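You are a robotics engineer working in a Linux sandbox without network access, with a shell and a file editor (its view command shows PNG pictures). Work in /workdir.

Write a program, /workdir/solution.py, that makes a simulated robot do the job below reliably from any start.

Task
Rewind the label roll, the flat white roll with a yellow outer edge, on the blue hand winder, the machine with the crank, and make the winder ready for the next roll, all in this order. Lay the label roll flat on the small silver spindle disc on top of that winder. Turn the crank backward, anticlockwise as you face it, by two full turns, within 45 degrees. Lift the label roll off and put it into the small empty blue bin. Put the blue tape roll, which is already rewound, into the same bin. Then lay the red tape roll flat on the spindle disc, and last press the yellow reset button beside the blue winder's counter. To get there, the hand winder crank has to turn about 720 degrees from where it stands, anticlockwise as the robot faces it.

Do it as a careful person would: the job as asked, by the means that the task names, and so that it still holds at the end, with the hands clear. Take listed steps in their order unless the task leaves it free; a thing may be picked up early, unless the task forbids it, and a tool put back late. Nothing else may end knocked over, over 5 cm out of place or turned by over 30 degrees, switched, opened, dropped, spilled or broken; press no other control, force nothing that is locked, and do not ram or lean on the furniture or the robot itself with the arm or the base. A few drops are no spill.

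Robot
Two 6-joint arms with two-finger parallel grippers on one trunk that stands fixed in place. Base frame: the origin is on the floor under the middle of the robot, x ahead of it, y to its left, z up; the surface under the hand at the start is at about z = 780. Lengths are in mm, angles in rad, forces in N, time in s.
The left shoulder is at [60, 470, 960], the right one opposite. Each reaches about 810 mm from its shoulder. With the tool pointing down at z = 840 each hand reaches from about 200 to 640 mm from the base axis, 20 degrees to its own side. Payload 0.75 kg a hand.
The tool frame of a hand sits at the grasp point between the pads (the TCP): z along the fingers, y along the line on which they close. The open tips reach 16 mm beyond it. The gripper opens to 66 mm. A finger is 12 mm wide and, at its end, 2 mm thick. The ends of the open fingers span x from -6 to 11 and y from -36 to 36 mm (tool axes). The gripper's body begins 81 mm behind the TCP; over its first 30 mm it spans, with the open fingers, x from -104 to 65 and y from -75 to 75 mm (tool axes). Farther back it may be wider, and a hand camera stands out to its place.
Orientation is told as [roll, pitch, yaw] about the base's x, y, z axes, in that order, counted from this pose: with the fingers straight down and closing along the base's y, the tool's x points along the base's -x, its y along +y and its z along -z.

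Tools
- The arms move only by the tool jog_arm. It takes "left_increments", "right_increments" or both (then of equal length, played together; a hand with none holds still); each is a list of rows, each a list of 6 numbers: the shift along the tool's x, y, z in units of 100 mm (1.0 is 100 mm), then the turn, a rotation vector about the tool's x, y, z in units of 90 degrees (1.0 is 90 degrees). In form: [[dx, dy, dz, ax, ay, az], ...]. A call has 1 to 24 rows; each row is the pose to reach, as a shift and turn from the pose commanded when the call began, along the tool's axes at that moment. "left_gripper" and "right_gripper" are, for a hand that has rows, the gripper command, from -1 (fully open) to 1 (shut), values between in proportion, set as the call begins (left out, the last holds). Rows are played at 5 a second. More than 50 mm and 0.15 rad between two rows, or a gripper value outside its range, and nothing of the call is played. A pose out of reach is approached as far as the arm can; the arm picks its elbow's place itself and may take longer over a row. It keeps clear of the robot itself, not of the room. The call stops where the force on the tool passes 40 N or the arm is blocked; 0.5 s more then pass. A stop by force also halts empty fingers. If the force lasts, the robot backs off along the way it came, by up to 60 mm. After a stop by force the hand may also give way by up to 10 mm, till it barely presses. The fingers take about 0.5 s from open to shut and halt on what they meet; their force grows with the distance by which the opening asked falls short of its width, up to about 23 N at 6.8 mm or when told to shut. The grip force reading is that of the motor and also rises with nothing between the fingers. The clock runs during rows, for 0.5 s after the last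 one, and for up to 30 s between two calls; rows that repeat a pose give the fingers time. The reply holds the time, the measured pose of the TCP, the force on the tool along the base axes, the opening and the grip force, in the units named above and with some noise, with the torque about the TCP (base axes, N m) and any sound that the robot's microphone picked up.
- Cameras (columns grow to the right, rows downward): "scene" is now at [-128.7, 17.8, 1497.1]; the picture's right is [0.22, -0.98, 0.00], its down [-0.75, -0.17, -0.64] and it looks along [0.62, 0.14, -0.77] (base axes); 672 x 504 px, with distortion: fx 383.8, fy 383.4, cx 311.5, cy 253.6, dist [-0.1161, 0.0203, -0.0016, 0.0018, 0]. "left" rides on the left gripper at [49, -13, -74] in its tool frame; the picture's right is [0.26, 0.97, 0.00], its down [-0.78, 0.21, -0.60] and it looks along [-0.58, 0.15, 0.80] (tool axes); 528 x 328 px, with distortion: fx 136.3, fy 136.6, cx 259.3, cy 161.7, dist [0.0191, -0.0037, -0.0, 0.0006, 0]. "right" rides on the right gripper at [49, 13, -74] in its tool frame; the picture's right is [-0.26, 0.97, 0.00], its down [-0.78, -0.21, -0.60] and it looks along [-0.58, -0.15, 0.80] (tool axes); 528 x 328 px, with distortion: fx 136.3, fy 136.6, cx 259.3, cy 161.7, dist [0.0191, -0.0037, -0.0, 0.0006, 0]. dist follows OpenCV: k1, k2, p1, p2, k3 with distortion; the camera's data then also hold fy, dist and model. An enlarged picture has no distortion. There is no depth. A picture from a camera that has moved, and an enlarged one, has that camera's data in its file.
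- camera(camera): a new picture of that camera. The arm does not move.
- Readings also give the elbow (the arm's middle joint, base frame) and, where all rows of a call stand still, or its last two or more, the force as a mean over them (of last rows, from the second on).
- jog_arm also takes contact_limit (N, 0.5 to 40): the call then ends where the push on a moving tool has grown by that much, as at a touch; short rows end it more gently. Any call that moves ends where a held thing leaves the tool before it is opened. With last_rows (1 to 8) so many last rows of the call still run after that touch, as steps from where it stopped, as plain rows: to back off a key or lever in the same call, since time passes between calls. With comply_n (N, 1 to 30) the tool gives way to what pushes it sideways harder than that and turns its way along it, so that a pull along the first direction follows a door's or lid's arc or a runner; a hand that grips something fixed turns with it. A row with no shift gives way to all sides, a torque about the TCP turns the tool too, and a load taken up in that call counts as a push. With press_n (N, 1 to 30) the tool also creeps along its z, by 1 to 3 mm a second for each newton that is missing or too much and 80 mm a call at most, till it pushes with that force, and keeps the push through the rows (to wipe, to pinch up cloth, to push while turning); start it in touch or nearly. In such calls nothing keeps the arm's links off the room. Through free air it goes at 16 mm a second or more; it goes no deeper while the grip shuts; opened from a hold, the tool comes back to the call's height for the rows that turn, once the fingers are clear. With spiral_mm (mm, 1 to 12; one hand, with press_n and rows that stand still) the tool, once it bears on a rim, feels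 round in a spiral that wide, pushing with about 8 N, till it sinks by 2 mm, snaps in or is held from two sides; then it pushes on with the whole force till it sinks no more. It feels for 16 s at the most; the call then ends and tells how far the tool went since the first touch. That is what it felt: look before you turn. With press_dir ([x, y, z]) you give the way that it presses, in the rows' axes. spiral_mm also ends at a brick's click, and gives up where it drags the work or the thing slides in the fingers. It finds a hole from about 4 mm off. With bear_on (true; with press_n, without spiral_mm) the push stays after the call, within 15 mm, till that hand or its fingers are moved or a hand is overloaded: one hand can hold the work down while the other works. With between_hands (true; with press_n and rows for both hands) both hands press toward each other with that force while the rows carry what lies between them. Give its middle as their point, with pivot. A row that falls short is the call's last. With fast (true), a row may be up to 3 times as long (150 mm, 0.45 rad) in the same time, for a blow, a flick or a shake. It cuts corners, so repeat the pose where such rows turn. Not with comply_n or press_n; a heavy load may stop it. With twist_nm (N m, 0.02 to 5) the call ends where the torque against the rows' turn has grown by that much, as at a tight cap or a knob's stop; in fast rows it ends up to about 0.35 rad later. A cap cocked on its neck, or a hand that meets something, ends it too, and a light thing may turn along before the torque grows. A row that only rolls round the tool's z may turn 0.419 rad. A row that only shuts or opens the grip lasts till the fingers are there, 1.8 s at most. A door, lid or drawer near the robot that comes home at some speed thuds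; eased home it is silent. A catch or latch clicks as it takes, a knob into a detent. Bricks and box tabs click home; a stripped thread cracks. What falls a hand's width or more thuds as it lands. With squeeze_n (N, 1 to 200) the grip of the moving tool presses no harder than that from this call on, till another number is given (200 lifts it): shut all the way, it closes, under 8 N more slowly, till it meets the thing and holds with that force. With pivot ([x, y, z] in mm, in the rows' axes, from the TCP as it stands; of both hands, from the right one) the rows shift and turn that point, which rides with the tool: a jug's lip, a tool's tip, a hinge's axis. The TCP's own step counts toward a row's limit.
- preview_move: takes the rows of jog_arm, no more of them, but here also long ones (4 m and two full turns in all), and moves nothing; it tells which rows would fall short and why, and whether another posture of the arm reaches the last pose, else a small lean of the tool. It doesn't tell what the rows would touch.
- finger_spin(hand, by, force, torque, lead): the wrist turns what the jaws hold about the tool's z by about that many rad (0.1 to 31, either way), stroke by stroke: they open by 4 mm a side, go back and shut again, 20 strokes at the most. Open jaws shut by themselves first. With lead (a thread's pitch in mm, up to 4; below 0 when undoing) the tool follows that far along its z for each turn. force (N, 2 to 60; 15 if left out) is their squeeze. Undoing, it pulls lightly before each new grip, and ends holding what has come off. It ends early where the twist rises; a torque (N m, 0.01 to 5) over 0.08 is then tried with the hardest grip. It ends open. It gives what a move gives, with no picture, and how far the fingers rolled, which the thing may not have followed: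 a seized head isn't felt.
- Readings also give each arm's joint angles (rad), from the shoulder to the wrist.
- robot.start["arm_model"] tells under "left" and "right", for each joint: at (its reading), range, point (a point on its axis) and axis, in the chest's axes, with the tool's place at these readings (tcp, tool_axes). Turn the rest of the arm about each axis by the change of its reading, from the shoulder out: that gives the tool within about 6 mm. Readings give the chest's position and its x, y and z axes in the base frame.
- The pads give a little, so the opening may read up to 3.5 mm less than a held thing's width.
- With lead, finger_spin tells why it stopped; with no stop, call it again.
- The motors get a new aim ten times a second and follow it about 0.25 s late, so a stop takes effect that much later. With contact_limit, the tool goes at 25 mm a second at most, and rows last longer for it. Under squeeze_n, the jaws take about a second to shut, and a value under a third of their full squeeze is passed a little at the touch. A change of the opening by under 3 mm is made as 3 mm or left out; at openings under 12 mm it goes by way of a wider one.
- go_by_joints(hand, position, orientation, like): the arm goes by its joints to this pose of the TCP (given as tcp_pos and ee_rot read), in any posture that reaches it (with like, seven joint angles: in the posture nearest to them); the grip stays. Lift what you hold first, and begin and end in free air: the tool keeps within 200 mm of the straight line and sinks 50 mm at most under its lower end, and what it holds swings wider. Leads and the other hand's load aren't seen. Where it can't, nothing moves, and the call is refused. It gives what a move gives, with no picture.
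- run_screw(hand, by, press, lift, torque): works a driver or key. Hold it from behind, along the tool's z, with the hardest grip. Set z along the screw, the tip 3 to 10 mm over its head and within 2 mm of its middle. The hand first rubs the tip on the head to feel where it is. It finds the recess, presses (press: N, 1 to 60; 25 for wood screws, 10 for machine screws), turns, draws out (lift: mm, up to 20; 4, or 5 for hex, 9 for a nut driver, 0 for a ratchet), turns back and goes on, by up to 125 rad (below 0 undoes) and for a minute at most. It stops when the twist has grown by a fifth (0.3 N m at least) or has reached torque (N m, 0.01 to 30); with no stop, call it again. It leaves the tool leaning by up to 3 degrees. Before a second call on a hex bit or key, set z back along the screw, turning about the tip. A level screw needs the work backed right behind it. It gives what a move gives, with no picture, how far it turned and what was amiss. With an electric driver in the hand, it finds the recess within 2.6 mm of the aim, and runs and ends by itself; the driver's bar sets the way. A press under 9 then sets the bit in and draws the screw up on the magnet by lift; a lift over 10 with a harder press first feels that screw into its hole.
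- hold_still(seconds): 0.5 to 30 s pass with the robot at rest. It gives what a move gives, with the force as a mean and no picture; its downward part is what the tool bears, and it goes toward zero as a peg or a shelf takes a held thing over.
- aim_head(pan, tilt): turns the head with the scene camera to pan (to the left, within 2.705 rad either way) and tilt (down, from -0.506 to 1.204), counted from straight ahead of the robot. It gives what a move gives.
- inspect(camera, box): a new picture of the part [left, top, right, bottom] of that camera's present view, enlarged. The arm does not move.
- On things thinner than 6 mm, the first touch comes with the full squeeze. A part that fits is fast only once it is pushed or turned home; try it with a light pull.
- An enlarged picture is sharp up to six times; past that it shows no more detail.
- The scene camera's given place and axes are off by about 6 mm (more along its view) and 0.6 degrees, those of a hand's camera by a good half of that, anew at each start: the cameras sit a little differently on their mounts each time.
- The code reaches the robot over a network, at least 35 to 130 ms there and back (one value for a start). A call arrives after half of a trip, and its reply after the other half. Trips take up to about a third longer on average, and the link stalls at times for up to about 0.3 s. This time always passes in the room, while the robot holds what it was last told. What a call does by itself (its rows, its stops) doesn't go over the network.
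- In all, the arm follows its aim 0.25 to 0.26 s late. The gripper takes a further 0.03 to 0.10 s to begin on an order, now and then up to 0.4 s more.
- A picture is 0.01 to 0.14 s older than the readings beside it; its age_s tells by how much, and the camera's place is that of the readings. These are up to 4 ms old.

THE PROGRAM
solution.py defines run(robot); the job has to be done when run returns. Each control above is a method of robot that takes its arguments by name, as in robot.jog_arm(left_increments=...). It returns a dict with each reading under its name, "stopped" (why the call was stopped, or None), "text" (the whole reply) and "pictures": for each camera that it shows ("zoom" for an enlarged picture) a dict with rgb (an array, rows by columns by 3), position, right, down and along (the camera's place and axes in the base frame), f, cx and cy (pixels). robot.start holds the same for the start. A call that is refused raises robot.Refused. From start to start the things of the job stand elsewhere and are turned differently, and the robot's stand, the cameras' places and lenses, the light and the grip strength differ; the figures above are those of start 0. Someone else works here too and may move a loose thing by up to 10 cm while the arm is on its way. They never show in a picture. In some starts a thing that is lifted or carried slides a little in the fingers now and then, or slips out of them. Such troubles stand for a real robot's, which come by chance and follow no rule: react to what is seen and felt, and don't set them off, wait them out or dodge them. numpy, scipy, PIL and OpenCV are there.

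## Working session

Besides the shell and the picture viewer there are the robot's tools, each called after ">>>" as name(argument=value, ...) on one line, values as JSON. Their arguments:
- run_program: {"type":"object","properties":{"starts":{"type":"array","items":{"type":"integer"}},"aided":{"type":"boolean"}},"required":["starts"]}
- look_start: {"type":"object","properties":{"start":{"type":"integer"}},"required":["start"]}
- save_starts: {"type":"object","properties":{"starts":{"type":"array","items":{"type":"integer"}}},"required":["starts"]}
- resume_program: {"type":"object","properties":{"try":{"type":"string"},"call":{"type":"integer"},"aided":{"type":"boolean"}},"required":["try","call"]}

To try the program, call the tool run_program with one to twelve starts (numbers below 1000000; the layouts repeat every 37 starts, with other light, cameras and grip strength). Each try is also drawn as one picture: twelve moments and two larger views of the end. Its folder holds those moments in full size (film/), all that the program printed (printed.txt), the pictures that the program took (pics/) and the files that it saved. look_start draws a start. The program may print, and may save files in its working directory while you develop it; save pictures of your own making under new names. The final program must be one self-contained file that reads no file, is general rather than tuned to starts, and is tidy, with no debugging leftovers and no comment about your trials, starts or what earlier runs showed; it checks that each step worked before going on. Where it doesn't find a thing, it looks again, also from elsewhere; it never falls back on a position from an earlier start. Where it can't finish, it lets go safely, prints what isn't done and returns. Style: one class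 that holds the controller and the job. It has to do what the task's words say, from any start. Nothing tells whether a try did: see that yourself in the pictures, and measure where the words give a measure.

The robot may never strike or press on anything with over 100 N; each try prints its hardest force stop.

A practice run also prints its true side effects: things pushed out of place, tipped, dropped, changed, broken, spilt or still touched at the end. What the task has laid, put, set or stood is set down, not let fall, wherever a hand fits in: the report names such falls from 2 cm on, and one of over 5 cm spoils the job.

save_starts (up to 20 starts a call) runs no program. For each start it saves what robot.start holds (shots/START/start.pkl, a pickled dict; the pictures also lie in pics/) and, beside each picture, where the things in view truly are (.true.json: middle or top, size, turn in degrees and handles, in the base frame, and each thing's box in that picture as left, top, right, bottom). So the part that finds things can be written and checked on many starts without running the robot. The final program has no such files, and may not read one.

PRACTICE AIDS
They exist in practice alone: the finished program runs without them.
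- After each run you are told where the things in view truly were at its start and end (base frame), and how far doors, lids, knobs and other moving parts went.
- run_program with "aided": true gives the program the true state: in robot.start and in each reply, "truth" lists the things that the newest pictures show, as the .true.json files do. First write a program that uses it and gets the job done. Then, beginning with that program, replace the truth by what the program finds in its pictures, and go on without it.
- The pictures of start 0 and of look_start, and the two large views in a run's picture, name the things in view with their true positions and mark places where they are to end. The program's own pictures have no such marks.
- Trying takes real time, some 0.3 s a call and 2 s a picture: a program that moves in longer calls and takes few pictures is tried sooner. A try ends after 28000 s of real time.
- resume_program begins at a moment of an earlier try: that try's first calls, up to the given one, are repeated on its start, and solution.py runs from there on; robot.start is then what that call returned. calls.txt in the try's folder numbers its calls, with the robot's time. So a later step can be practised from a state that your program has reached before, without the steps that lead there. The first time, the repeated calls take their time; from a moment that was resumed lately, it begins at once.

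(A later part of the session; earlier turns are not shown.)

>>> run_program(starts=[111,112,113,114,115,116,117,118,119,120,121,122], aided=false)

```text
start 111: the program ran to its end; ended at 500 s after 348 calls; force stops 1, the hardest at 40 N; side effects: none; picture: runs/021_start111/film.png
truly, at the start (base frame, mm): tag roll middle [336.0, 92.0, 793.0], turned -46.0 degrees; hand winder spindle top [690.0, 340.0, 944.0], turned -90.0 degrees; hand winder crank middle [539.0, 340.0, 900.0], turned to -0.0 degrees (shut 0.0, open 360.0); wound bin middle [360.0, -115.0, 815.0], turned -180.0 degrees; tape roll middle [522.0, -25.0, 789.0], turned -99.0 degrees; tape roll middle [583.0, -128.0, 789.0], turned -90.0 degrees; hand winder reset button middle [566.0, 115.0, 860.0], slid to -0.0 (shut 0.0, open 6.0); wire offcut middle [355.0, 210.0, 784.0], turned -1.0 degrees; wire offcut middle [309.0, 345.0, 784.0], turned 58.0 degrees; wire offcut middle [440.0, 107.0, 784.0], turned -111.0 degrees; slot liner former power switch middle [564.0, -460.0, 842.0], turned to 0.0 degrees (shut 0.0, open 90.0); slot liner former guard middle [688.0, -505.0, 978.0], turned to -0.0 degrees (shut 0.0, open 95.0)
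truly, at the end (base frame, mm): tag roll middle [351.0, -160.0, 797.0], turned -136.0 degrees; hand winder spindle top [690.0, 340.0, 944.0], turned -73.0 degrees; hand winder crank middle [539.0, 338.0, 900.0], turned to -717.2 degrees (shut 0.0, open 360.0); wound bin middle [359.0, -111.0, 815.0], turned -179.0 degrees; tape roll middle [378.0, -75.0, 793.0], turned -88.0 degrees; tape roll middle [689.0, 339.0, 953.0], turned -37.0 degrees; hand winder reset button middle [566.0, 115.0, 860.0], slid to -0.0 (shut 0.0, open 6.0); wire offcut middle [309.0, 345.0, 784.0], turned 58.0 degrees; slot liner former power switch middle [564.0, -460.0, 842.0], turned to 0.0 degrees (shut 0.0, open 90.0); coil winder start button middle [516.0, 710.0, 845.0], slid to -0.0 (shut 0.0, open 6.0); bobbin middle [386.0, 745.0, 800.0], turned 180.0 degrees; wire offcut middle [355.0, 210.0, 784.0], turned -1.0 degrees; slot liner former guard middle [688.0, -505.0, 978.0], turned to -0.0 degrees (shut 0.0, open 95.0); slot liner former creasing roller middle [710.0, -500.0, 950.0], turned to 0.0 degrees (shut 0.0, open 360.0); coil winder reset button middle [516.0, 780.0, 845.0], slid to -0.0 (shut 0.0, open 6.0); hand winder spindle middle [690.0, 340.0, 939.0], turned to -4303.2 degrees (shut 0.0, open 360.0)
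truly, parts that move: hand winder crank turns from 0 (shut) to 360 (open) degrees: -0 at the start, -717.2 to 0.1 on the way, -717.2 at the end; hand winder reset button slides from 0 (shut) to 6 (open) mm: -0 at the start, -0 to 6 on the way, -0 at the end; slot liner former power switch turns from 0 (shut) to 90 (open) degrees: 0 at the start, 0 to 0 on the way, 0 at the end; slot liner former guard turns from 0 (shut) to 95 (open) degrees: -0 at the start, -0 to -0 on the way, -0 at the end; coil winder start button slides from 0 (shut) to 6 (open) mm: -0 at the start, -0 to -0 on the way, -0 at the end; coil winder reset button slides from 0 (shut) to 6 (open) mm: -0 at the start, -0 to -0 on the way, -0 at the end; hand winder spindle turns from 0 (shut) to 360 (open) degrees: -0 at the start, -4303.2 to 0.8 on the way, -4303.2 at the end; hand winder spindle turns from 0 (shut) to 360 (open) degrees: -0 at the start, -0 to -0 on the way, -0 at the end
The job is done.

start 112: the program ran to its end; ended at 499 s after 347 calls; force stops 1, the hardest at 40 N; side effects: none; picture: runs/021_start112/film.png
truly, at the start (base frame, mm): tag roll middle [370.0, 147.0, 793.0], turned -180.0 degrees; hand winder spindle top [690.0, 390.0, 944.0], turned -90.0 degrees; hand winder crank middle [539.0, 390.0, 900.0], turned to -0.0 degrees (shut 0.0, open 360.0); wound bin middle [376.0, -56.0, 815.0], turned 163.0 degrees; tape roll middle [540.0, 100.0, 789.0], turned 14.0 degrees; tape roll middle [620.0, -99.0, 789.0], turned 13.0 degrees; hand winder reset button middle [566.0, 165.0, 860.0], slid to -0.0 (shut 0.0, open 6.0); wire offcut middle [395.0, 317.0, 784.0], turned -1.0 degrees; wire offcut middle [480.0, 214.0, 784.0], turned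 -111.0 degrees; slot liner former power switch middle [564.0, -410.0, 842.0], turned to 0.0 degrees (shut 0.0, open 90.0); slot liner former guard middle [688.0, -455.0, 978.0], turned to -0.0 degrees (shut 0.0, open 95.0); wire offcut middle [349.0, 452.0, 784.0], turned 58.0 degrees
truly, at the end (base frame, mm): tag roll middle [351.0, -97.0, 797.0], turned 163.0 degrees; hand winder spindle top [690.0, 390.0, 944.0], turned -116.0 degrees; hand winder crank middle [539.0, 393.0, 900.0], turned to -724.3 degrees (shut 0.0, open 360.0); wound bin middle [375.0, -56.0, 815.0], turned 161.0 degrees; tape roll middle [407.0, -29.0, 793.0], turned -81.0 degrees; tape roll middle [688.0, 392.0, 953.0], turned 68.0 degrees; hand winder reset button middle [566.0, 165.0, 860.0], slid to -0.0 (shut 0.0, open 6.0); wire offcut middle [349.0, 452.0, 784.0], turned 58.0 degrees; slot liner former power switch middle [564.0, -410.0, 842.0], turned to 0.0 degrees (shut 0.0, open 90.0); wire offcut middle [395.0, 317.0, 784.0], turned -1.0 degrees; coil winder start button middle [516.0, 760.0, 845.0], slid to -0.0 (shut 0.0, open 6.0); bobbin middle [386.0, 795.0, 800.0], turned 180.0 degrees; slot liner former guard middle [688.0, -455.0, 978.0], turned to -0.0 degrees (shut 0.0, open 95.0); hand winder spindle middle [690.0, 390.0, 939.0], turned to -4346.0 degrees (shut 0.0, open 360.0); slot liner former creasing roller middle [710.0, -450.0, 950.0], turned to 0.0 degrees (shut 0.0, open 360.0); wire offcut middle [480.0, 214.0, 784.0], turned -111.0 degrees
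truly, parts that move: hand winder crank turns from 0 (shut) to 360 (open) degrees: -0 at the start, -725.1 to 0.7 on the way, -724.3 at the end; hand winder reset button slides from 0 (shut) to 6 (open) mm: -0 at the start, -0 to 6 on the way, -0 at the end; slot liner former power switch turns from 0 (shut) to 90 (open) degrees: 0 at the start, 0 to 0 on the way, 0 at the end; slot liner former guard turns from 0 (shut) to 95 (open) degrees: -0 at the start, -0 to -0 on the way, -0 at the end; coil winder start button slides from 0 (shut) to 6 (open) mm: -0 at the start, -0 to -0 on the way, -0 at the end; hand winder spindle turns from 0 (shut) to 360 (open) degrees: -0 at the start, -4350.8 to 4 on the way, -4346 at the end; coil winder reset button slides from 0 (shut) to 6 (open) mm: -0 at the start, -0 to -0 on the way, -0 at the end; hand winder spindle turns from 0 (shut) to 360 (open) degrees: -0 at the start, -0 to -0 on the way, -0 at the end
The job is done.

start 113: the program ran to its end; ended at 589 s after 410 calls; force stops 1, the hardest at 40 N; side effects: none; picture: runs/021_start113/film.png
truly, at the start (base frame, mm): tag roll middle [354.0, 100.0, 793.0], turned -15.0 degrees; hand winder spindle top [690.0, 340.0, 944.0], turned -90.0 degrees; hand winder crank middle [539.0, 340.0, 900.0], turned to -0.0 degrees (shut 0.0, open 360.0); wound bin middle [427.0, -85.0, 815.0], turned 84.0 degrees; tape roll middle [530.0, 54.0, 789.0], turned 180.0 degrees; tape roll middle [617.0, -119.0, 789.0], turned 40.0 degrees; hand winder reset button middle [566.0, 115.0, 860.0], slid to -0.0 (shut 0.0, open 6.0); wire offcut middle [395.0, 254.0, 784.0], turned -1.0 degrees; wire offcut middle [480.0, 151.0, 784.0], turned -111.0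 degrees; slot liner former power switch middle [564.0, -460.0, 842.0], turned to 0.0 degrees (shut 0.0, open 90.0); wire offcut middle [349.0, 389.0, 784.0], turned 58.0 degrees; slot liner former guard middle [688.0, -505.0, 978.0], turned to -0.0 degrees (shut 0.0, open 95.0)
truly, at the end (base frame, mm): tag roll middle [383.0, -67.0, 797.0], turned -2.0 degrees; hand winder spindle top [690.0, 340.0, 944.0], turned -84.0 degrees; hand winder crank middle [539.0, 339.0, 900.0], turned to -719.0 degrees (shut 0.0, open 360.0); wound bin middle [427.0, -84.0, 815.0], turned 84.0 degrees; tape roll middle [462.0, -104.0, 793.0], turned 139.0 degrees; tape roll middle [687.0, 337.0, 953.0], turned -13.0 degrees; hand winder reset button middle [566.0, 115.0, 860.0], slid to -0.0 (shut 0.0, open 6.0); wire offcut middle [349.0, 389.0, 784.0], turned 58.0 degrees; slot liner former power switch middle [564.0, -460.0, 842.0], turned to 0.0 degrees (shut 0.0, open 90.0); wire offcut middle [395.0, 254.0, 784.0], turned -1.0 degrees; bobbin middle [386.0, 745.0, 800.0], turned 180.0 degrees; coil winder start button middle [516.0, 710.0, 845.0], slid to -0.0 (shut 0.0, open 6.0); slot liner former guard middle [688.0, -505.0, 978.0], turned to -0.0 degrees (shut 0.0, open 95.0); coil winder reset button middle [516.0, 780.0, 845.0], slid to -0.0 (shut 0.0, open 6.0); slot liner former creasing roller middle [710.0, -500.0, 950.0], turned to 0.0 degrees (shut 0.0, open 360.0); bobbin middle [378.0, 830.0, 800.0], turned -154.0 degrees
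truly, parts that move: hand winder crank turns from 0 (shut) to 360 (open) degrees: -0 at the start, -719 to -0 on the way, -719 at the end; hand winder reset button slides from 0 (shut) to 6 (open) mm: -0 at the start, -0 to 6 on the way, -0 at the end; slot liner former power switch turns from 0 (shut) to 90 (open) degrees: 0 at the start, 0 to 0 on the way, 0 at the end; slot liner former guard turns from 0 (shut) to 95 (open) degrees: -0 at the start, -0 to -0 on the way, -0 at the end; coil winder start button slides from 0 (shut) to 6 (open) mm: -0 at the start, -0 to -0 on the way, -0 at the end; coil winder reset button slides from 0 (shut) to 6 (open) mm: -0 at the start, -0 to -0 on the way, -0 at the end; hand winder spindle turns from 0 (shut) to 360 (open) degrees: -0 at the start, -4313.7 to -0 on the way, -4313.7 at the end; slot liner former creasing roller turns from 0 (shut) to 360 (open) degrees: 0 at the start, 0 to 0 on the way, 0 at the end
The job is done.

start 114: the program ran to its end; ended at 561 s after 380 calls; force stops 0; side effects: none; picture: runs/021_start114/film.png
truly, at the start (base frame, mm): tag roll middle [370.0, 88.0, 793.0], turned -180.0 degrees; hand winder spindle top [690.0, 340.0, 944.0], turned -90.0 degrees; hand winder crank middle [539.0, 340.0, 900.0], turned to -0.0 degrees (shut 0.0, open 360.0); wound bin middle [391.0, -102.0, 815.0], turned 4.0 degrees; tape roll middle [534.0, -49.0, 789.0], turned 101.0 degrees; tape roll middle [646.0, -106.0, 789.0], turned -130.0 degrees; hand winder reset button middle [566.0, 115.0, 860.0], slid to -0.0 (shut 0.0, open 6.0); wire offcut middle [395.0, 258.0, 784.0], turned -1.0 degrees; wire offcut middle [480.0, 155.0, 784.0], turned -111.0 degrees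; slot liner former power switch middle [564.0, -460.0, 842.0], turned to 0.0 degrees (shut 0.0, open 90.0); wire offcut middle [349.0, 393.0, 784.0], turned 58.0 degrees; slot liner former guard middle [688.0, -505.0, 978.0], turned to -0.0 degrees (shut 0.0, open 95.0)
truly, at the end (base frame, mm): tag roll middle [407.0, -44.0, 797.0], turned -78.0 degrees; hand winder spindle top [690.0, 340.0, 944.0], turned -50.0 degrees; hand winder crank middle [539.0, 336.0, 900.0], turned to -713.4 degrees (shut 0.0, open 360.0); wound bin middle [395.0, -93.0, 815.0], turned 3.0 degrees; tape roll middle [383.0, -126.0, 793.0], turned 102.0 degrees; tape roll middle [691.0, 344.0, 953.0], turned -17.0 degrees; hand winder reset button middle [566.0, 115.0, 860.0], slid to -0.0 (shut 0.0, open 6.0); wire offcut middle [349.0, 393.0, 784.0], turned 58.0 degrees; slot liner former power switch middle [564.0, -460.0, 842.0], turned to 0.0 degrees (shut 0.0, open 90.0); bobbin middle [386.0, 745.0, 800.0], turned 180.0 degrees; coil winder start button middle [516.0, 710.0, 845.0], slid to -0.0 (shut 0.0, open 6.0); wire offcut middle [395.0, 258.0, 784.0], turned -1.0 degrees; slot liner former guard middle [688.0, -505.0, 978.0], turned to -0.0 degrees (shut 0.0, open 95.0); coil winder reset button middle [516.0, 780.0, 845.0], slid to -0.0 (shut 0.0, open 6.0); slot liner former creasing roller middle [710.0, -500.0, 950.0], turned to 0.0 degrees (shut 0.0, open 360.0); bobbin middle [378.0, 830.0, 800.0], turned -154.0 degrees
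truly, parts that move: hand winder crank turns from 0 (shut) to 360 (open) degrees: -0 at the start, -713.6 to -0 on the way, -713.4 at the end; hand winder reset button slides from 0 (shut) to 6 (open) mm: -0 at the start, -0 to 6 on the way, -0 at the end; slot liner former power switch turns from 0 (shut) to 90 (open) degrees: 0 at the start, 0 to 0 on the way, 0 at the end; slot liner former guard turns from 0 (shut) to 95 (open) degrees: -0 at the start, -0 to -0 on the way, -0 at the end; coil winder start button slides from 0 (shut) to 6 (open) mm: -0 at the start, -0 to -0 on the way, -0 at the end; coil winder reset button slides from 0 (shut) to 6 (open) mm: -0 at the start, -0 to -0 on the way, -0 at the end; hand winder spindle turns from 0 (shut) to 360 (open) degrees: -0 at the start, -4281.8 to -0 on the way, -4280.2 at the end; hand winder spindle turns from 0 (shut) to 360 (open) degrees: -0 at the start, -0 to -0 on the way, -0 at the end
A step went wrong: the label roll is not where it was
The job is done.

start 115: the program ran to its end; ended at 501 s after 343 calls; force stops 0; side effects: none; picture: runs/021_start115/film.png
truly, at the start (base frame, mm): tag roll middle [325.0, 120.0, 793.0], turned -171.0 degrees; hand winder spindle top [690.0, 390.0, 944.0], turned -90.0 degrees; hand winder crank middle [539.0, 390.0, 900.0], turned to -0.0 degrees (shut 0.0, open 360.0); wound bin middle [354.0, -65.0, 815.0], turned -180.0 degrees; tape roll middle [544.0, 76.0, 789.0], turned 57.0 degrees; tape roll middle [624.0, -53.0, 789.0], turned 84.0 degrees; hand winder reset button middle [566.0, 165.0, 860.0], slid to -0.0 (shut 0.0, open 6.0); wire offcut middle [349.0, 260.0, 784.0], turned -1.0 degrees; wire offcut middle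 [303.0, 395.0, 784.0], turned 58.0 degrees; wire offcut middle [434.0, 157.0, 784.0], turned -111.0 degrees; slot liner former power switch middle [564.0, -410.0, 842.0], turned to 0.0 degrees (shut 0.0, open 90.0); slot liner former guard middle [688.0, -455.0, 978.0], turned to -0.0 degrees (shut 0.0, open 95.0)
truly, at the end (base frame, mm): tag roll middle [344.0, -105.0, 797.0], turned -72.0 degrees; hand winder spindle top [690.0, 390.0, 944.0], turned -36.0 degrees; hand winder crank middle [539.0, 385.0, 899.0], turned to -711.0 degrees (shut 0.0, open 360.0); wound bin middle [354.0, -65.0, 815.0], turned 180.0 degrees; tape roll middle [377.0, -32.0, 807.0], turned -4.0 degrees; tape roll middle [689.0, 395.0, 953.0], turned -178.0 degrees; hand winder reset button middle [566.0, 165.0, 860.0], slid to -0.0 (shut 0.0, open 6.0); wire offcut middle [303.0, 395.0, 784.0], turned 58.0 degrees; slot liner former power switch middle [564.0, -410.0, 842.0], turned to 0.0 degrees (shut 0.0, open 90.0); wire offcut middle [349.0, 260.0, 784.0], turned -1.0 degrees; bobbin middle [386.0, 795.0, 800.0], turned 180.0 degrees; coil winder start button middle [516.0, 760.0, 845.0], slid to -0.0 (shut 0.0, open 6.0); slot liner former guard middle [688.0, -455.0, 978.0], turned to -0.0 degrees (shut 0.0, open 95.0); slot liner former creasing roller middle [710.0, -450.0, 950.0], turned to 0.0 degrees (shut 0.0, open 360.0); hand winder spindle middle [690.0, 390.0, 939.0], turned to -4265.9 degrees (shut 0.0, open 360.0); slot lining bench first drawer middle [467.0, -590.0, 627.0], slid to 0.0 (shut 0.0, open 340.0)
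truly, parts that move: hand winder crank turns from 0 (shut) to 360 (open) degrees: -0 at the start, -711 to -0 on the way, -711 at the end; hand winder reset button slides from 0 (shut) to 6 (open) mm: -0 at the start, -0 to 6 on the way, -0 at the end; slot liner former power switch turns from 0 (shut) to 90 (open) degrees: 0 at the start, 0 to 0 on the way, 0 at the end; slot liner former guard turns from 0 (shut) to 95 (open) degrees: -0 at the start, -0 to -0 on the way, -0 at the end; coil winder start button slides from 0 (shut) to 6 (open) mm: -0 at the start, -0 to -0 on the way, -0 at the end; hand winder spindle turns from 0 (shut) to 360 (open) degrees: -0 at the start, -4265.9 to -0 on the way, -4265.9 at the end; coil winder reset button slides from 0 (shut) to 6 (open) mm: -0 at the start, -0 to -0 on the way, -0 at the end; slot liner former start button slides from 0 (shut) to 6 (open) mm: -0 at the start, -0 to -0 on the way, -0 at the end
The job is done.

start 116: the program ran to its end; ended at 525 s after 361 calls; force stops 0; side effects: none; picture: runs/021_start116/film.png
truly, at the start (base frame, mm): tag roll middle [320.0, -10.0, 793.0], turned -180.0 degrees; hand winder spindle top [690.0, 290.0, 944.0], turned -90.0 degrees; hand winder crank middle [539.0, 290.0, 900.0], turned to -0.0 degrees (shut 0.0, open 360.0); wound bin middle [350.0, -165.0, 815.0], turned -180.0 degrees; tape roll middle [516.0, -55.0, 789.0], turned 75.0 degrees; tape roll middle [556.0, -212.0, 789.0], turned 158.0 degrees; hand winder reset button middle [566.0, 65.0, 860.0], slid to -0.0 (shut 0.0, open 6.0); wire offcut middle [345.0, 160.0, 784.0], turned -1.0 degrees; wire offcut middle [299.0, 295.0, 784.0], turned 58.0 degrees; wire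 offcut middle [430.0, 57.0, 784.0], turned -111.0 degrees; slot liner former power switch middle [564.0, -510.0, 842.0], turned to 0.0 degrees (shut 0.0, open 90.0); slot liner former guard middle [688.0, -555.0, 978.0], turned to -0.0 degrees (shut 0.0, open 95.0)
truly, at the end (base frame, mm): tag roll middle [331.0, -209.0, 797.0], turned -71.0 degrees; hand winder spindle top [690.0, 290.0, 944.0], turned -68.0 degrees; hand winder crank middle [539.0, 288.0, 900.0], turned to -716.4 degrees (shut 0.0, open 360.0); wound bin middle [343.0, -164.0, 815.0], turned 176.0 degrees; tape roll middle [367.0, -129.0, 793.0], turned 95.0 degrees; tape roll middle [686.0, 288.0, 953.0], turned -118.0 degrees; hand winder reset button middle [566.0, 65.0, 860.0], slid to -0.0 (shut 0.0, open 6.0); bobbin middle [386.0, 695.0, 800.0], turned 180.0 degrees; slot liner former power switch middle [564.0, -510.0, 842.0], turned to 0.0 degrees (shut 0.0, open 90.0); wire offcut middle [299.0, 295.0, 784.0], turned 58.0 degrees; bobbin middle [378.0, 780.0, 800.0], turned -154.0 degrees; slot liner former guard middle [688.0, -555.0, 978.0], turned to -0.0 degrees (shut 0.0, open 95.0); slot liner former creasing roller middle [710.0, -550.0, 950.0], turned to 0.0 degrees (shut 0.0, open 360.0); bobbin middle [391.0, 865.0, 800.0], turned -143.0 degrees; wire offcut middle [345.0, 160.0, 784.0], turned -1.0 degrees; hand winder spindle middle [690.0, 290.0, 939.0], turned to -4298.3 degrees (shut 0.0, open 360.0)
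truly, parts that move: hand winder crank turns from 0 (shut) to 360 (open) degrees: -0 at the start, -716.4 to -0 on the way, -716.4 at the end; hand winder reset button slides from 0 (shut) to 6 (open) mm: -0 at the start, -0 to 6 on the way, -0 at the end; slot liner former power switch turns from 0 (shut) to 90 (open) degrees: 0 at the start, 0 to 0 on the way, 0 at the end; slot liner former guard turns from 0 (shut) to 95 (open) degrees: -0 at the start, -0 to -0 on the way, -0 at the end; coil winder start button slides from 0 (shut) to 6 (open) mm: -0 at the start, -0 to -0 on the way, -0 at the end; coil winder reset button slides from 0 (shut) to 6 (open) mm: -0 at the start, -0 to -0 on the way, -0 at the end; hand winder spindle turns from 0 (shut) to 360 (open) degrees: -0 at the start, -4298.3 to 0.3 on the way, -4298.3 at the end; hand winder spindle turns from 0 (shut) to 360 (open) degrees: -0 at the start, -0 to -0 on the way, -0 at the end
A step went wrong: stopped in row 6 (left hand): the held thing left the tool; the commanded pose is now the measured one
The job is done.

start 117: the program ran to its end; ended at 641 s after 398 calls; force stops 0; side effects: none; picture: runs/021_start117/film.png
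truly, at the start (base frame, mm): tag roll middle [329.0, 92.0, 793.0], turned 128.0 degrees; hand winder spindle top [690.0, 340.0, 944.0], turned -90.0 degrees; hand winder crank middle [539.0, 340.0, 900.0], turned to -0.0 degrees (shut 0.0, open 360.0); wound bin middle [400.0, -88.0, 815.0], turned -180.0 degrees; tape roll middle [552.0, 47.0, 789.0], turned -4.0 degrees; tape roll middle [643.0, -109.0, 789.0], turned -124.0 degrees; hand winder reset button middle [566.0, 115.0, 860.0], slid to -0.0 (shut 0.0, open 6.0); wire offcut middle [395.0, 237.0, 784.0], turned -1.0 degrees; wire offcut middle [349.0, 372.0, 784.0], turned 58.0 degrees; slot liner former power switch middle [564.0, -460.0, 842.0], turned to 0.0 degrees (shut 0.0, open 90.0); wire offcut middle [480.0, 134.0, 784.0], turned -111.0 degrees; slot liner former guard middle [688.0, -505.0, 978.0], turned to -0.0 degrees (shut 0.0, open 95.0); hand winder spindle middle [690.0, 340.0, 939.0], turned to -0.0 degrees (shut 0.0, open 360.0)
truly, at the end (base frame, mm): tag roll middle [393.0, -136.0, 797.0], turned -96.0 degrees; hand winder spindle top [690.0, 340.0, 944.0], turned -68.0 degrees; hand winder crank middle [539.0, 338.0, 900.0], turned to -716.3 degrees (shut 0.0, open 360.0); wound bin middle [401.0, -89.0, 815.0], turned 180.0 degrees; tape roll middle [421.0, -53.0, 793.0], turned -96.0 degrees; tape roll middle [687.0, 343.0, 953.0], turned 9.0 degrees; hand winder reset button middle [566.0, 115.0, 860.0], slid to -0.0 (shut 0.0, open 6.0); wire offcut middle [349.0, 372.0, 784.0], turned 58.0 degrees; slot liner former power switch middle [564.0, -460.0, 842.0], turned to 0.0 degrees (shut 0.0, open 90.0); bobbin middle [386.0, 745.0, 800.0], turned 180.0 degrees;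 coil winder start button middle [516.0, 710.0, 845.0], slid to -0.0 (shut 0.0, open 6.0); wire offcut middle [395.0, 237.0, 784.0], turned -1.0 degrees; coil winder reset button middle [516.0, 780.0, 845.0], slid to -0.0 (shut 0.0, open 6.0); slot liner former guard middle [688.0, -505.0, 978.0], turned to -0.0 degrees (shut 0.0, open 95.0); slot liner former start button middle [566.0, -750.0, 848.0], slid to -0.0 (shut 0.0, open 6.0); bobbin middle [378.0, 830.0, 800.0], turned -154.0 degrees
truly, parts that move: hand winder crank turns from 0 (shut) to 360 (open) degrees: -0 at the start, -716.6 to -0 on the way, -716.3 at the end; hand winder reset button slides from 0 (shut) to 6 (open) mm: -0 at the start, -0 to 6 on the way, -0 at the end; slot liner former power switch turns from 0 (shut) to 90 (open) degrees: 0 at the start, 0 to 0 on the way, 0 at the end; slot liner former guard turns from 0 (shut) to 95 (open) degrees: -0 at the start, -0 to -0 on the way, -0 at the end; hand winder spindle turns from 0 (shut) to 360 (open) degrees: -0 at the start, -4299.7 to -0 on the way, -4297.9 at the end; coil winder start button slides from 0 (shut) to 6 (open) mm: -0 at the start, -0 to -0 on the way, -0 at the end; coil winder reset button slides from 0 (shut) to 6 (open) mm: -0 at the start, -0 to -0 on the way, -0 at the end; slot liner former start button slides from 0 (shut) to 6 (open) mm: -0 at the start, -0 to -0 on the way, -0 at the end
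A step went wrong: the label roll has been moved
A step went wrong: stopped in row 1 (left hand): the held thing left the tool; the commanded pose is now the measured one
A step went wrong: stopped in row 5 (right hand): the held thing left the tool; the commanded pose is now the measured one
A step went wrong: stopped in row 5 (left hand): the held thing left the tool; the commanded pose is now the measured one
The job is done.

start 118: the program ran to its end; ended at 522 s after 372 calls; force stops 0; side effects: none; picture: runs/021_start118/film.png
truly, at the start (base frame, mm): tag roll middle [332.0, 14.0, 793.0], turned 136.0 degrees; hand winder spindle top [690.0, 290.0, 944.0], turned -90.0 degrees; hand winder crank middle [539.0, 290.0, 900.0], turned to -0.0 degrees (shut 0.0, open 360.0); wound bin middle [360.0, -165.0, 815.0], turned 180.0 degrees; tape roll middle [506.0, -65.0, 789.0], turned 8.0 degrees; tape roll middle [583.0, -190.0, 789.0], turned -24.0 degrees; hand winder reset button middle [566.0, 65.0, 860.0], slid to -0.0 (shut 0.0, open 6.0); wire offcut middle [355.0, 160.0, 784.0], turned -1.0 degrees; wire offcut middle [309.0, 295.0, 784.0], turned 57.0 degrees; wire offcut middle [440.0, 57.0, 784.0], turned -111.0 degrees
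truly, at the end (base frame, mm): tag roll middle [375.0, -211.0, 797.0], turned -34.0 degrees; hand winder spindle top [690.0, 290.0, 944.0], turned -101.0 degrees; hand winder crank middle [539.0, 291.0, 900.0], turned to -721.9 degrees (shut 0.0, open 360.0); wound bin middle [363.0, -165.0, 815.0], turned -179.0 degrees; tape roll middle [347.0, -128.0, 793.0], turned 32.0 degrees; tape roll middle [689.0, 288.0, 953.0], turned 29.0 degrees; hand winder reset button middle [566.0, 65.0, 860.0], slid to -0.0 (shut 0.0, open 6.0); bobbin middle [386.0, 695.0, 800.0], turned 180.0 degrees; slot liner former power switch middle [564.0, -510.0, 842.0], turned to 0.0 degrees (shut 0.0, open 90.0); wire offcut middle [309.0, 295.0, 784.0], turned 57.0 degrees; bobbin middle [378.0, 780.0, 800.0], turned -154.0 degrees; slot liner former guard middle [687.0, -555.0, 978.0], turned to -0.0 degrees (shut 0.0, open 95.0); slot liner former creasing roller middle [710.0, -550.0, 950.0], turned to 0.0 degrees (shut 0.0, open 360.0); wire offcut middle [355.0, 160.0, 784.0], turned -1.0 degrees; bobbin middle [391.0, 865.0, 800.0], turned -143.0 degrees; hand winder spindle middle [690.0, 290.0, 939.0], turned to -4331.3 degrees (shut 0.0, open 360.0)
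truly, parts that move: hand winder crank turns from 0 (shut) to 360 (open) degrees: -0 at the start, -721.9 to -0 on the way, -721.9 at the end; hand winder reset button slides from 0 (shut) to 6 (open) mm: -0 at the start, -0 to 6 on the way, -0 at the end; coil winder start button slides from 0 (shut) to 6 (open) mm: -0 at the start, -0 to -0 on the way, -0 at the end; coil winder reset button slides from 0 (shut) to 6 (open) mm: -0 at the start, -0 to -0 on the way, -0 at the end; hand winder spindle turns from 0 (shut) to 360 (open) degrees: -0 at the start, -4331.3 to -0 on the way, -4331.3 at the end; slot liner former power switch turns from 0 (shut) to 90 (open) degrees: 0 at the start, 0 to 0 on the way, 0 at the end; slot liner former guard turns from 0 (shut) to 95 (open) degrees: -0 at the start, -0 to -0 on the way, -0 at the end; slot liner former creasing roller turns from 0 (shut) to 360 (open) degrees: 0 at the start, 0 to 0 on the way, 0 at the end
The job is done.

start 119: the program ran to its end; ended at 542 s after 376 calls; force stops 0; side effects: none; picture: runs/021_start119/film.png
truly, at the start (base frame, mm): tag roll middle [370.0, 48.0, 793.0], turned -180.0 degrees; hand winder spindle top [690.0, 290.0, 944.0], turned -90.0 degrees; hand winder crank middle [539.0, 290.0, 900.0], turned to -0.0 degrees (shut 0.0, open 360.0); wound bin middle [389.0, -159.0, 815.0], turned 12.0 degrees; tape roll middle [556.0, -18.0, 789.0], turned 28.0 degrees; tape roll middle [634.0, -169.0, 789.0], turned -144.0 degrees; hand winder reset button middle [566.0, 65.0, 860.0], slid to -0.0 (shut 0.0, open 6.0); wire offcut middle [395.0, 218.0, 784.0], turned -1.0 degrees; slot liner former power switch middle [564.0, -510.0, 842.0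], turned to 0.0 degrees (shut 0.0, open 90.0); wire offcut middle [480.0, 115.0, 784.0], turned -111.0 degrees; wire offcut middle [349.0, 353.0, 784.0], turned 58.0 degrees; slot liner former guard middle [688.0, -555.0, 978.0], turned to -0.0 degrees (shut 0.0, open 95.0)
truly, at the end (base frame, mm): tag roll middle [395.0, -106.0, 797.0], turned -81.0 degrees; hand winder spindle top [690.0, 290.0, 944.0], turned -83.0 degrees; hand winder crank middle [539.0, 289.0, 900.0], turned to -718.8 degrees (shut 0.0, open 360.0); wound bin middle [390.0, -156.0, 815.0], turned 12.0 degrees; tape roll middle [382.0, -192.0, 793.0], turned 90.0 degrees; tape roll middle [689.0, 294.0, 953.0], turned -31.0 degrees; hand winder reset button middle [566.0, 65.0, 860.0], slid to -0.0 (shut 0.0, open 6.0); wire offcut middle [349.0, 353.0, 784.0], turned 58.0 degrees; slot liner former power switch middle [564.0, -510.0, 842.0], turned to 0.0 degrees (shut 0.0, open 90.0); bobbin middle [386.0, 695.0, 800.0], turned 180.0 degrees; coil winder start button middle [516.0, 660.0, 845.0], slid to -0.0 (shut 0.0, open 6.0); bobbin middle [378.0, 780.0, 800.0], turned -154.0 degrees; wire offcut middle [395.0, 218.0, 784.0], turned -1.0 degrees; slot liner former guard middle [688.0, -555.0, 978.0], turned to -0.0 degrees (shut 0.0, open 95.0); slot liner former creasing roller middle [710.0, -550.0, 950.0], turned to 0.0 degrees (shut 0.0, open 360.0); hand winder spindle middle [690.0, 290.0, 939.0], turned to -4312.8 degrees (shut 0.0, open 360.0)
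truly, parts that move: hand winder crank turns from 0 (shut) to 360 (open) degrees: -0 at the start, -718.8 to -0 on the way, -718.8 at the end; hand winder reset button slides from 0 (shut) to 6 (open) mm: -0 at the start, -0 to 6 on the way, -0 at the end; slot liner former power switch turns from 0 (shut) to 90 (open) degrees: 0 at the start, 0 to 0 on the way, 0 at the end; slot liner former guard turns from 0 (shut) to 95 (open) degrees: -0 at the start, -0 to -0 on the way, -0 at the end; coil winder start button slides from 0 (shut) to 6 (open) mm: -0 at the start, -0 to -0 on the way, -0 at the end; coil winder reset button slides from 0 (shut) to 6 (open) mm: -0 at the start, -0 to -0 on the way, -0 at the end; hand winder spindle turns from 0 (shut) to 360 (open) degrees: -0 at the start, -4312.8 to -0 on the way, -4312.8 at the end; slot liner former creasing roller turns from 0 (shut) to 360 (open) degrees: 0 at the start, 0 to 0 on the way, 0 at the end
The job is done.

start 120: the program ran to its end; ended at 601 s after 403 calls; force stops 1, the hardest at 40 N; side effects: none; picture: runs/021_start120/film.png
truly, at the start (base frame, mm): tag roll middle [422.0, 46.0, 793.0], turned 95.0 degrees; hand winder spindle top [740.0, 290.0, 944.0], turned -90.0 degrees; hand winder crank middle [589.0, 290.0, 900.0], turned to -0.0 degrees (shut 0.0, open 360.0); wound bin middle [409.0, -118.0, 815.0], turned -99.0 degrees; tape roll middle [582.0, -75.0, 789.0], turned 174.0 degrees; tape roll middle [681.0, -194.0, 789.0], turned -113.0 degrees; hand winder reset button middle [616.0, 65.0, 860.0], slid to -0.0 (shut 0.0, open 6.0); wire offcut middle [445.0, 188.0, 784.0], turned -1.0 degrees; wire offcut middle [399.0, 323.0, 784.0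], turned 57.0 degrees; wire offcut middle [530.0, 85.0, 784.0], turned -111.0 degrees
truly, at the end (base frame, mm): tag roll middle [456.0, -135.0, 797.0], turned -96.0 degrees; hand winder spindle top [740.0, 290.0, 944.0], turned -49.0 degrees; hand winder crank middle [589.0, 286.0, 900.0], turned to -713.2 degrees (shut 0.0, open 360.0); wound bin middle [409.0, -121.0, 815.0], turned -100.0 degrees; tape roll middle [371.0, -130.0, 793.0], turned 128.0 degrees; tape roll middle [738.0, 291.0, 953.0], turned -138.0 degrees; hand winder reset button middle [616.0, 65.0, 860.0], slid to -0.0 (shut 0.0, open 6.0); wire offcut middle [399.0, 323.0, 784.0], turned 57.0 degrees; bobbin middle [436.0, 695.0, 800.0], turned 180.0 degrees; slot liner former power switch middle [614.0, -510.0, 842.0], turned to 0.0 degrees (shut 0.0, open 90.0); bobbin middle [428.0, 780.0, 800.0], turned -154.0 degrees; wire offcut middle [445.0, 188.0, 784.0], turned -1.0 degrees; slot liner former guard middle [737.0, -555.0, 978.0], turned to -0.0 degrees (shut 0.0, open 95.0); slot liner former start button middle [616.0, -800.0, 848.0], slid to -0.0 (shut 0.0, open 6.0); bobbin middle [441.0, 865.0, 800.0], turned -143.0 degrees; slot liner former creasing roller middle [760.0, -550.0, 950.0], turned to 0.0 degrees (shut 0.0, open 360.0)
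truly, parts that move: hand winder crank turns from 0 (shut) to 360 (open) degrees: -0 at the start, -713.3 to -0 on the way, -713.2 at the end; hand winder reset button slides from 0 (shut) to 6 (open) mm: -0 at the start, -0 to 6 on the way, -0 at the end; coil winder start button slides from 0 (shut) to 6 (open) mm: -0 at the start, -0 to -0 on the way, -0 at the end; coil winder reset button slides from 0 (shut) to 6 (open) mm: -0 at the start, -0 to -0 on the way, -0 at the end; slot liner former power switch turns from 0 (shut) to 90 (open) degrees: 0 at the start, 0 to 0 on the way, 0 at the end; slot liner former guard turns from 0 (shut) to 95 (open) degrees: -0 at the start, -0 to -0 on the way, -0 at the end; slot liner former creasing roller turns from 0 (shut) to 360 (open) degrees: 0 at the start, 0 to 0 on the way, 0 at the end; hand winder spindle turns from 0 (shut) to 360 (open) degrees: -0 at the start, -4279.7 to -0 on the way, -4279.1 at the end
A step went wrong: the left hand does not get where it should
A step went wrong: the blue tape roll has been moved
The job is done.

start 121: the program ran to its end; ended at 630 s after 413 calls; force stops 0; side effects: none; picture: runs/021_start121/film.png
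truly, at the start (base frame, mm): tag roll middle [320.0, 90.0, 793.0], turned -180.0 degrees; hand winder spindle top [690.0, 390.0, 944.0], turned -90.0 degrees; hand winder crank middle [539.0, 390.0, 900.0], turned to -0.0 degrees (shut 0.0, open 360.0); wound bin middle [350.0, -65.0, 815.0], turned -180.0 degrees; tape roll middle [558.0, 48.0, 789.0], turned -151.0 degrees; tape roll middle [630.0, -102.0, 789.0], turned -154.0 degrees; hand winder reset button middle [566.0, 165.0, 860.0], slid to -0.0 (shut 0.0, open 6.0); wire offcut middle [345.0, 260.0, 784.0], turned -1.0 degrees; wire offcut middle [430.0, 157.0, 784.0], turned -111.0 degrees; wire offcut middle [299.0, 395.0, 784.0], turned 58.0 degrees; slot liner former power switch middle [564.0, -410.0, 842.0], turned to 0.0 degrees (shut 0.0, open 90.0); slot liner former guard middle [688.0, -455.0, 978.0], turned to -0.0 degrees (shut 0.0, open 95.0)
truly, at the end (base frame, mm): tag roll middle [338.0, -114.0, 797.0], turned -92.0 degrees; hand winder spindle top [690.0, 390.0, 944.0], turned -41.0 degrees; hand winder crank middle [539.0, 385.0, 899.0], turned to -711.8 degrees (shut 0.0, open 360.0); wound bin middle [351.0, -66.0, 815.0], turned 180.0 degrees; tape roll middle [372.0, -32.0, 793.0], turned 163.0 degrees; tape roll middle [689.0, 394.0, 953.0], turned -73.0 degrees; hand winder reset button middle [566.0, 165.0, 860.0], slid to -0.0 (shut 0.0, open 6.0); wire offcut middle [299.0, 395.0, 784.0], turned 58.0 degrees; slot liner former power switch middle [564.0, -410.0, 842.0], turned to 0.0 degrees (shut 0.0, open 90.0); wire offcut middle [345.0, 260.0, 784.0], turned -1.0 degrees; coil winder start button middle [516.0, 760.0, 845.0], slid to -0.0 (shut 0.0, open 6.0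); bobbin middle [386.0, 795.0, 800.0], turned 180.0 degrees; slot liner former guard middle [688.0, -455.0, 978.0], turned to -0.0 degrees (shut 0.0, open 95.0); hand winder spindle middle [690.0, 390.0, 939.0], turned to -4271.0 degrees (shut 0.0, open 360.0); slot liner former creasing roller middle [710.0, -450.0, 950.0], turned to 0.0 degrees (shut 0.0, open 360.0); slot lining bench first drawer middle [467.0, -590.0, 627.0], slid to 0.0 (shut 0.0, open 340.0)
truly, parts that move: hand winder crank turns from 0 (shut) to 360 (open) degrees: -0 at the start, -711.9 to 0.2 on the way, -711.8 at the end; hand winder reset button slides from 0 (shut) to 6 (open) mm: -0 at the start, -0 to 6 on the way, -0 at the end; slot liner former power switch turns from 0 (shut) to 90 (open) degrees: 0 at the start, 0 to 0 on the way, 0 at the end; slot liner former guard turns from 0 (shut) to 95 (open) degrees: -0 at the start, -0 to -0 on the way, -0 at the end; coil winder start button slides from 0 (shut) to 6 (open) mm: -0 at the start, -0 to -0 on the way, -0 at the end; hand winder spindle turns from 0 (shut) to 360 (open) degrees: -0 at the start, -4271.4 to 1.1 on the way, -4271 at the end; coil winder reset button slides from 0 (shut) to 6 (open) mm: -0 at the start, -0 to -0 on the way, -0 at the end; hand winder spindle turns from 0 (shut) to 360 (open) degrees: -0 at the start, -0 to -0 on the way, -0 at the end
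A step went wrong: the red tape roll has swung round in the fingers
A step went wrong: stopped in row 5 (left hand): the held thing left the tool; the commanded pose is now the measured one
The job is done.

start 122: the program ran to its end; ended at 573 s after 385 calls; force stops 0; side effects: none; picture: runs/021_start122/film.png
truly, at the start (base frame, mm): tag roll middle [344.0, 96.0, 793.0], turned -95.0 degrees; hand winder spindle top [690.0, 340.0, 944.0], turned -90.0 degrees; hand winder crank middle [539.0, 340.0, 900.0], turned to -0.0 degrees (shut 0.0, open 360.0); wound bin middle [373.0, -115.0, 815.0], turned -180.0 degrees; tape roll middle [516.0, -6.0, 789.0], turned 75.0 degrees; tape roll middle [540.0, -135.0, 789.0], turned -120.0 degrees; hand winder reset button middle [566.0, 115.0, 860.0], slid to -0.0 (shut 0.0, open 6.0); wire offcut middle [368.0, 210.0, 784.0], turned -1.0 degrees; wire offcut middle [322.0, 345.0, 784.0], turned 58.0 degrees; slot liner former power switch middle [564.0, -460.0, 842.0], turned to 0.0 degrees (shut 0.0, open 90.0); slot liner former guard middle [688.0, -505.0, 978.0], turned to -0.0 degrees (shut 0.0, open 95.0); wire offcut middle [453.0, 107.0, 784.0], turned -111.0 degrees
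truly, at the end (base frame, mm): tag roll middle [390.0, -162.0, 797.0], turned -97.0 degrees; hand winder spindle top [690.0, 340.0, 944.0], turned -41.0 degrees; hand winder crank middle [539.0, 335.0, 899.0], turned to -711.9 degrees (shut 0.0, open 360.0); wound bin middle [377.0, -116.0, 815.0], turned -179.0 degrees; tape roll middle [360.0, -80.0, 793.0], turned 28.0 degrees; tape roll middle [693.0, 347.0, 953.0], turned -46.0 degrees; hand winder reset button middle [566.0, 115.0, 860.0], slid to -0.0 (shut 0.0, open 6.0); wire offcut middle [322.0, 345.0, 784.0], turned 58.0 degrees; slot liner former power switch middle [564.0, -460.0, 842.0], turned to 0.0 degrees (shut 0.0, open 90.0); bobbin middle [386.0, 745.0, 800.0], turned 180.0 degrees; coil winder start button middle [516.0, 710.0, 845.0], slid to -0.0 (shut 0.0, open 6.0); wire offcut middle [368.0, 210.0, 784.0], turned -1.0 degrees; slot liner former guard middle [688.0, -505.0, 978.0], turned to -0.0 degrees (shut 0.0, open 95.0); coil winder reset button middle [516.0, 780.0, 845.0], slid to -0.0 (shut 0.0, open 6.0); bobbin middle [378.0, 830.0, 800.0], turned -154.0 degrees; slot liner former creasing roller middle [710.0, -500.0, 950.0], turned to 0.0 degrees (shut 0.0, open 360.0)
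truly, parts that move: hand winder crank turns from 0 (shut) to 360 (open) degrees: -0 at the start, -711.9 to -0 on the way, -711.9 at the end; hand winder reset button slides from 0 (shut) to 6 (open) mm: -0 at the start, -0 to 6 on the way, -0 at the end; slot liner former power switch turns from 0 (shut) to 90 (open) degrees: 0 at the start, 0 to 0 on the way, 0 at the end; slot liner former guard turns from 0 (shut) to 95 (open) degrees: -0 at the start, -0 to -0 on the way, -0 at the end; coil winder start button slides from 0 (shut) to 6 (open) mm: -0 at the start, -0 to -0 on the way, -0 at the end; coil winder reset button slides from 0 (shut) to 6 (open) mm: -0 at the start, -0 to -0 on the way, -0 at the end; hand winder spindle turns from 0 (shut) to 360 (open) degrees: -0 at the start, -4271.3 to -0 on the way, -4271.2 at the end; hand winder spindle turns from 0 (shut) to 360 (open) degrees: -0 at the start, -0 to -0 on the way, -0 at the end
The job is done.
```

```bash
cd /workdir && diff solution.py job.py && echo same && ls runs/021_start115 runs/021_start115/film
```

```text
same
runs/021_start115:
calls.txt
film
film.png
pics
printed.txt
solution.py

runs/021_start115/film:
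00_0s.png
01_16s.png
02_44s.png
03_76s.png
04_99s.png
05_128s.png
06_161s.png
07_201s.png
08_251s.png
09_330s.png
10_410s.png
11_501s.png
```

View /workdir/runs/021_start115/film.png

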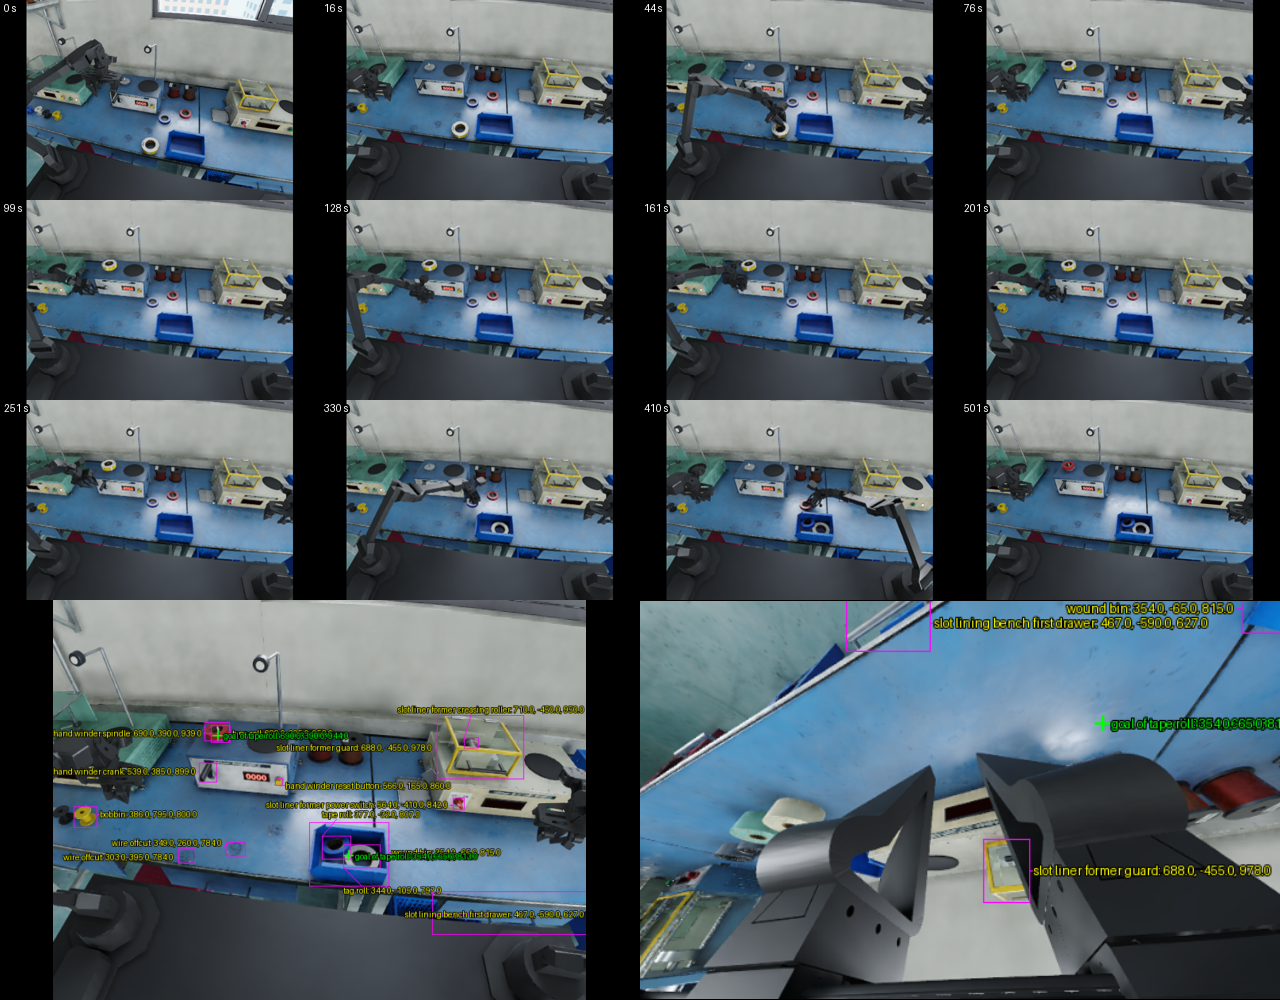

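```bash
cd /workdir && ls runs/021_start115/pics | tail -6 && cat > ends.py <<'E'
import sys,glob,cv2,numpy as np
ims=[]
for d in sorted(glob.glob(f'/workdir/runs/{sys.argv[1]}_start*')):
    fs=sorted(f for f in glob.glob(d+'/pics/*') if ('zoom' in f or 'scene' in f) and f.endswith(('png','jpg')))
    im=cv2.resize(cv2.imread(fs[-1]),(600,450),interpolation=cv2.INTER_AREA)[20:420]
    im=im.copy(); cv2.putText(im,d.split('_')[-1]+' '+fs[-1].split('/')[-1],(5,20),0,.6,(0,255,255),2); ims.append(im)
while len(ims)%3: ims.append(0*ims[0])
cv2.imwrite(f'/workdir/v/ends_{sys.argv[1]}.png',np.vstack([np.hstack(ims[i:i+3]) for i in range(0,len(ims),3)]))
E
python3 ends.py 021
```

```text
367_left.json
367_left.png
370_left.json
370_left.png
386_zoom.json
386_zoom.png
```

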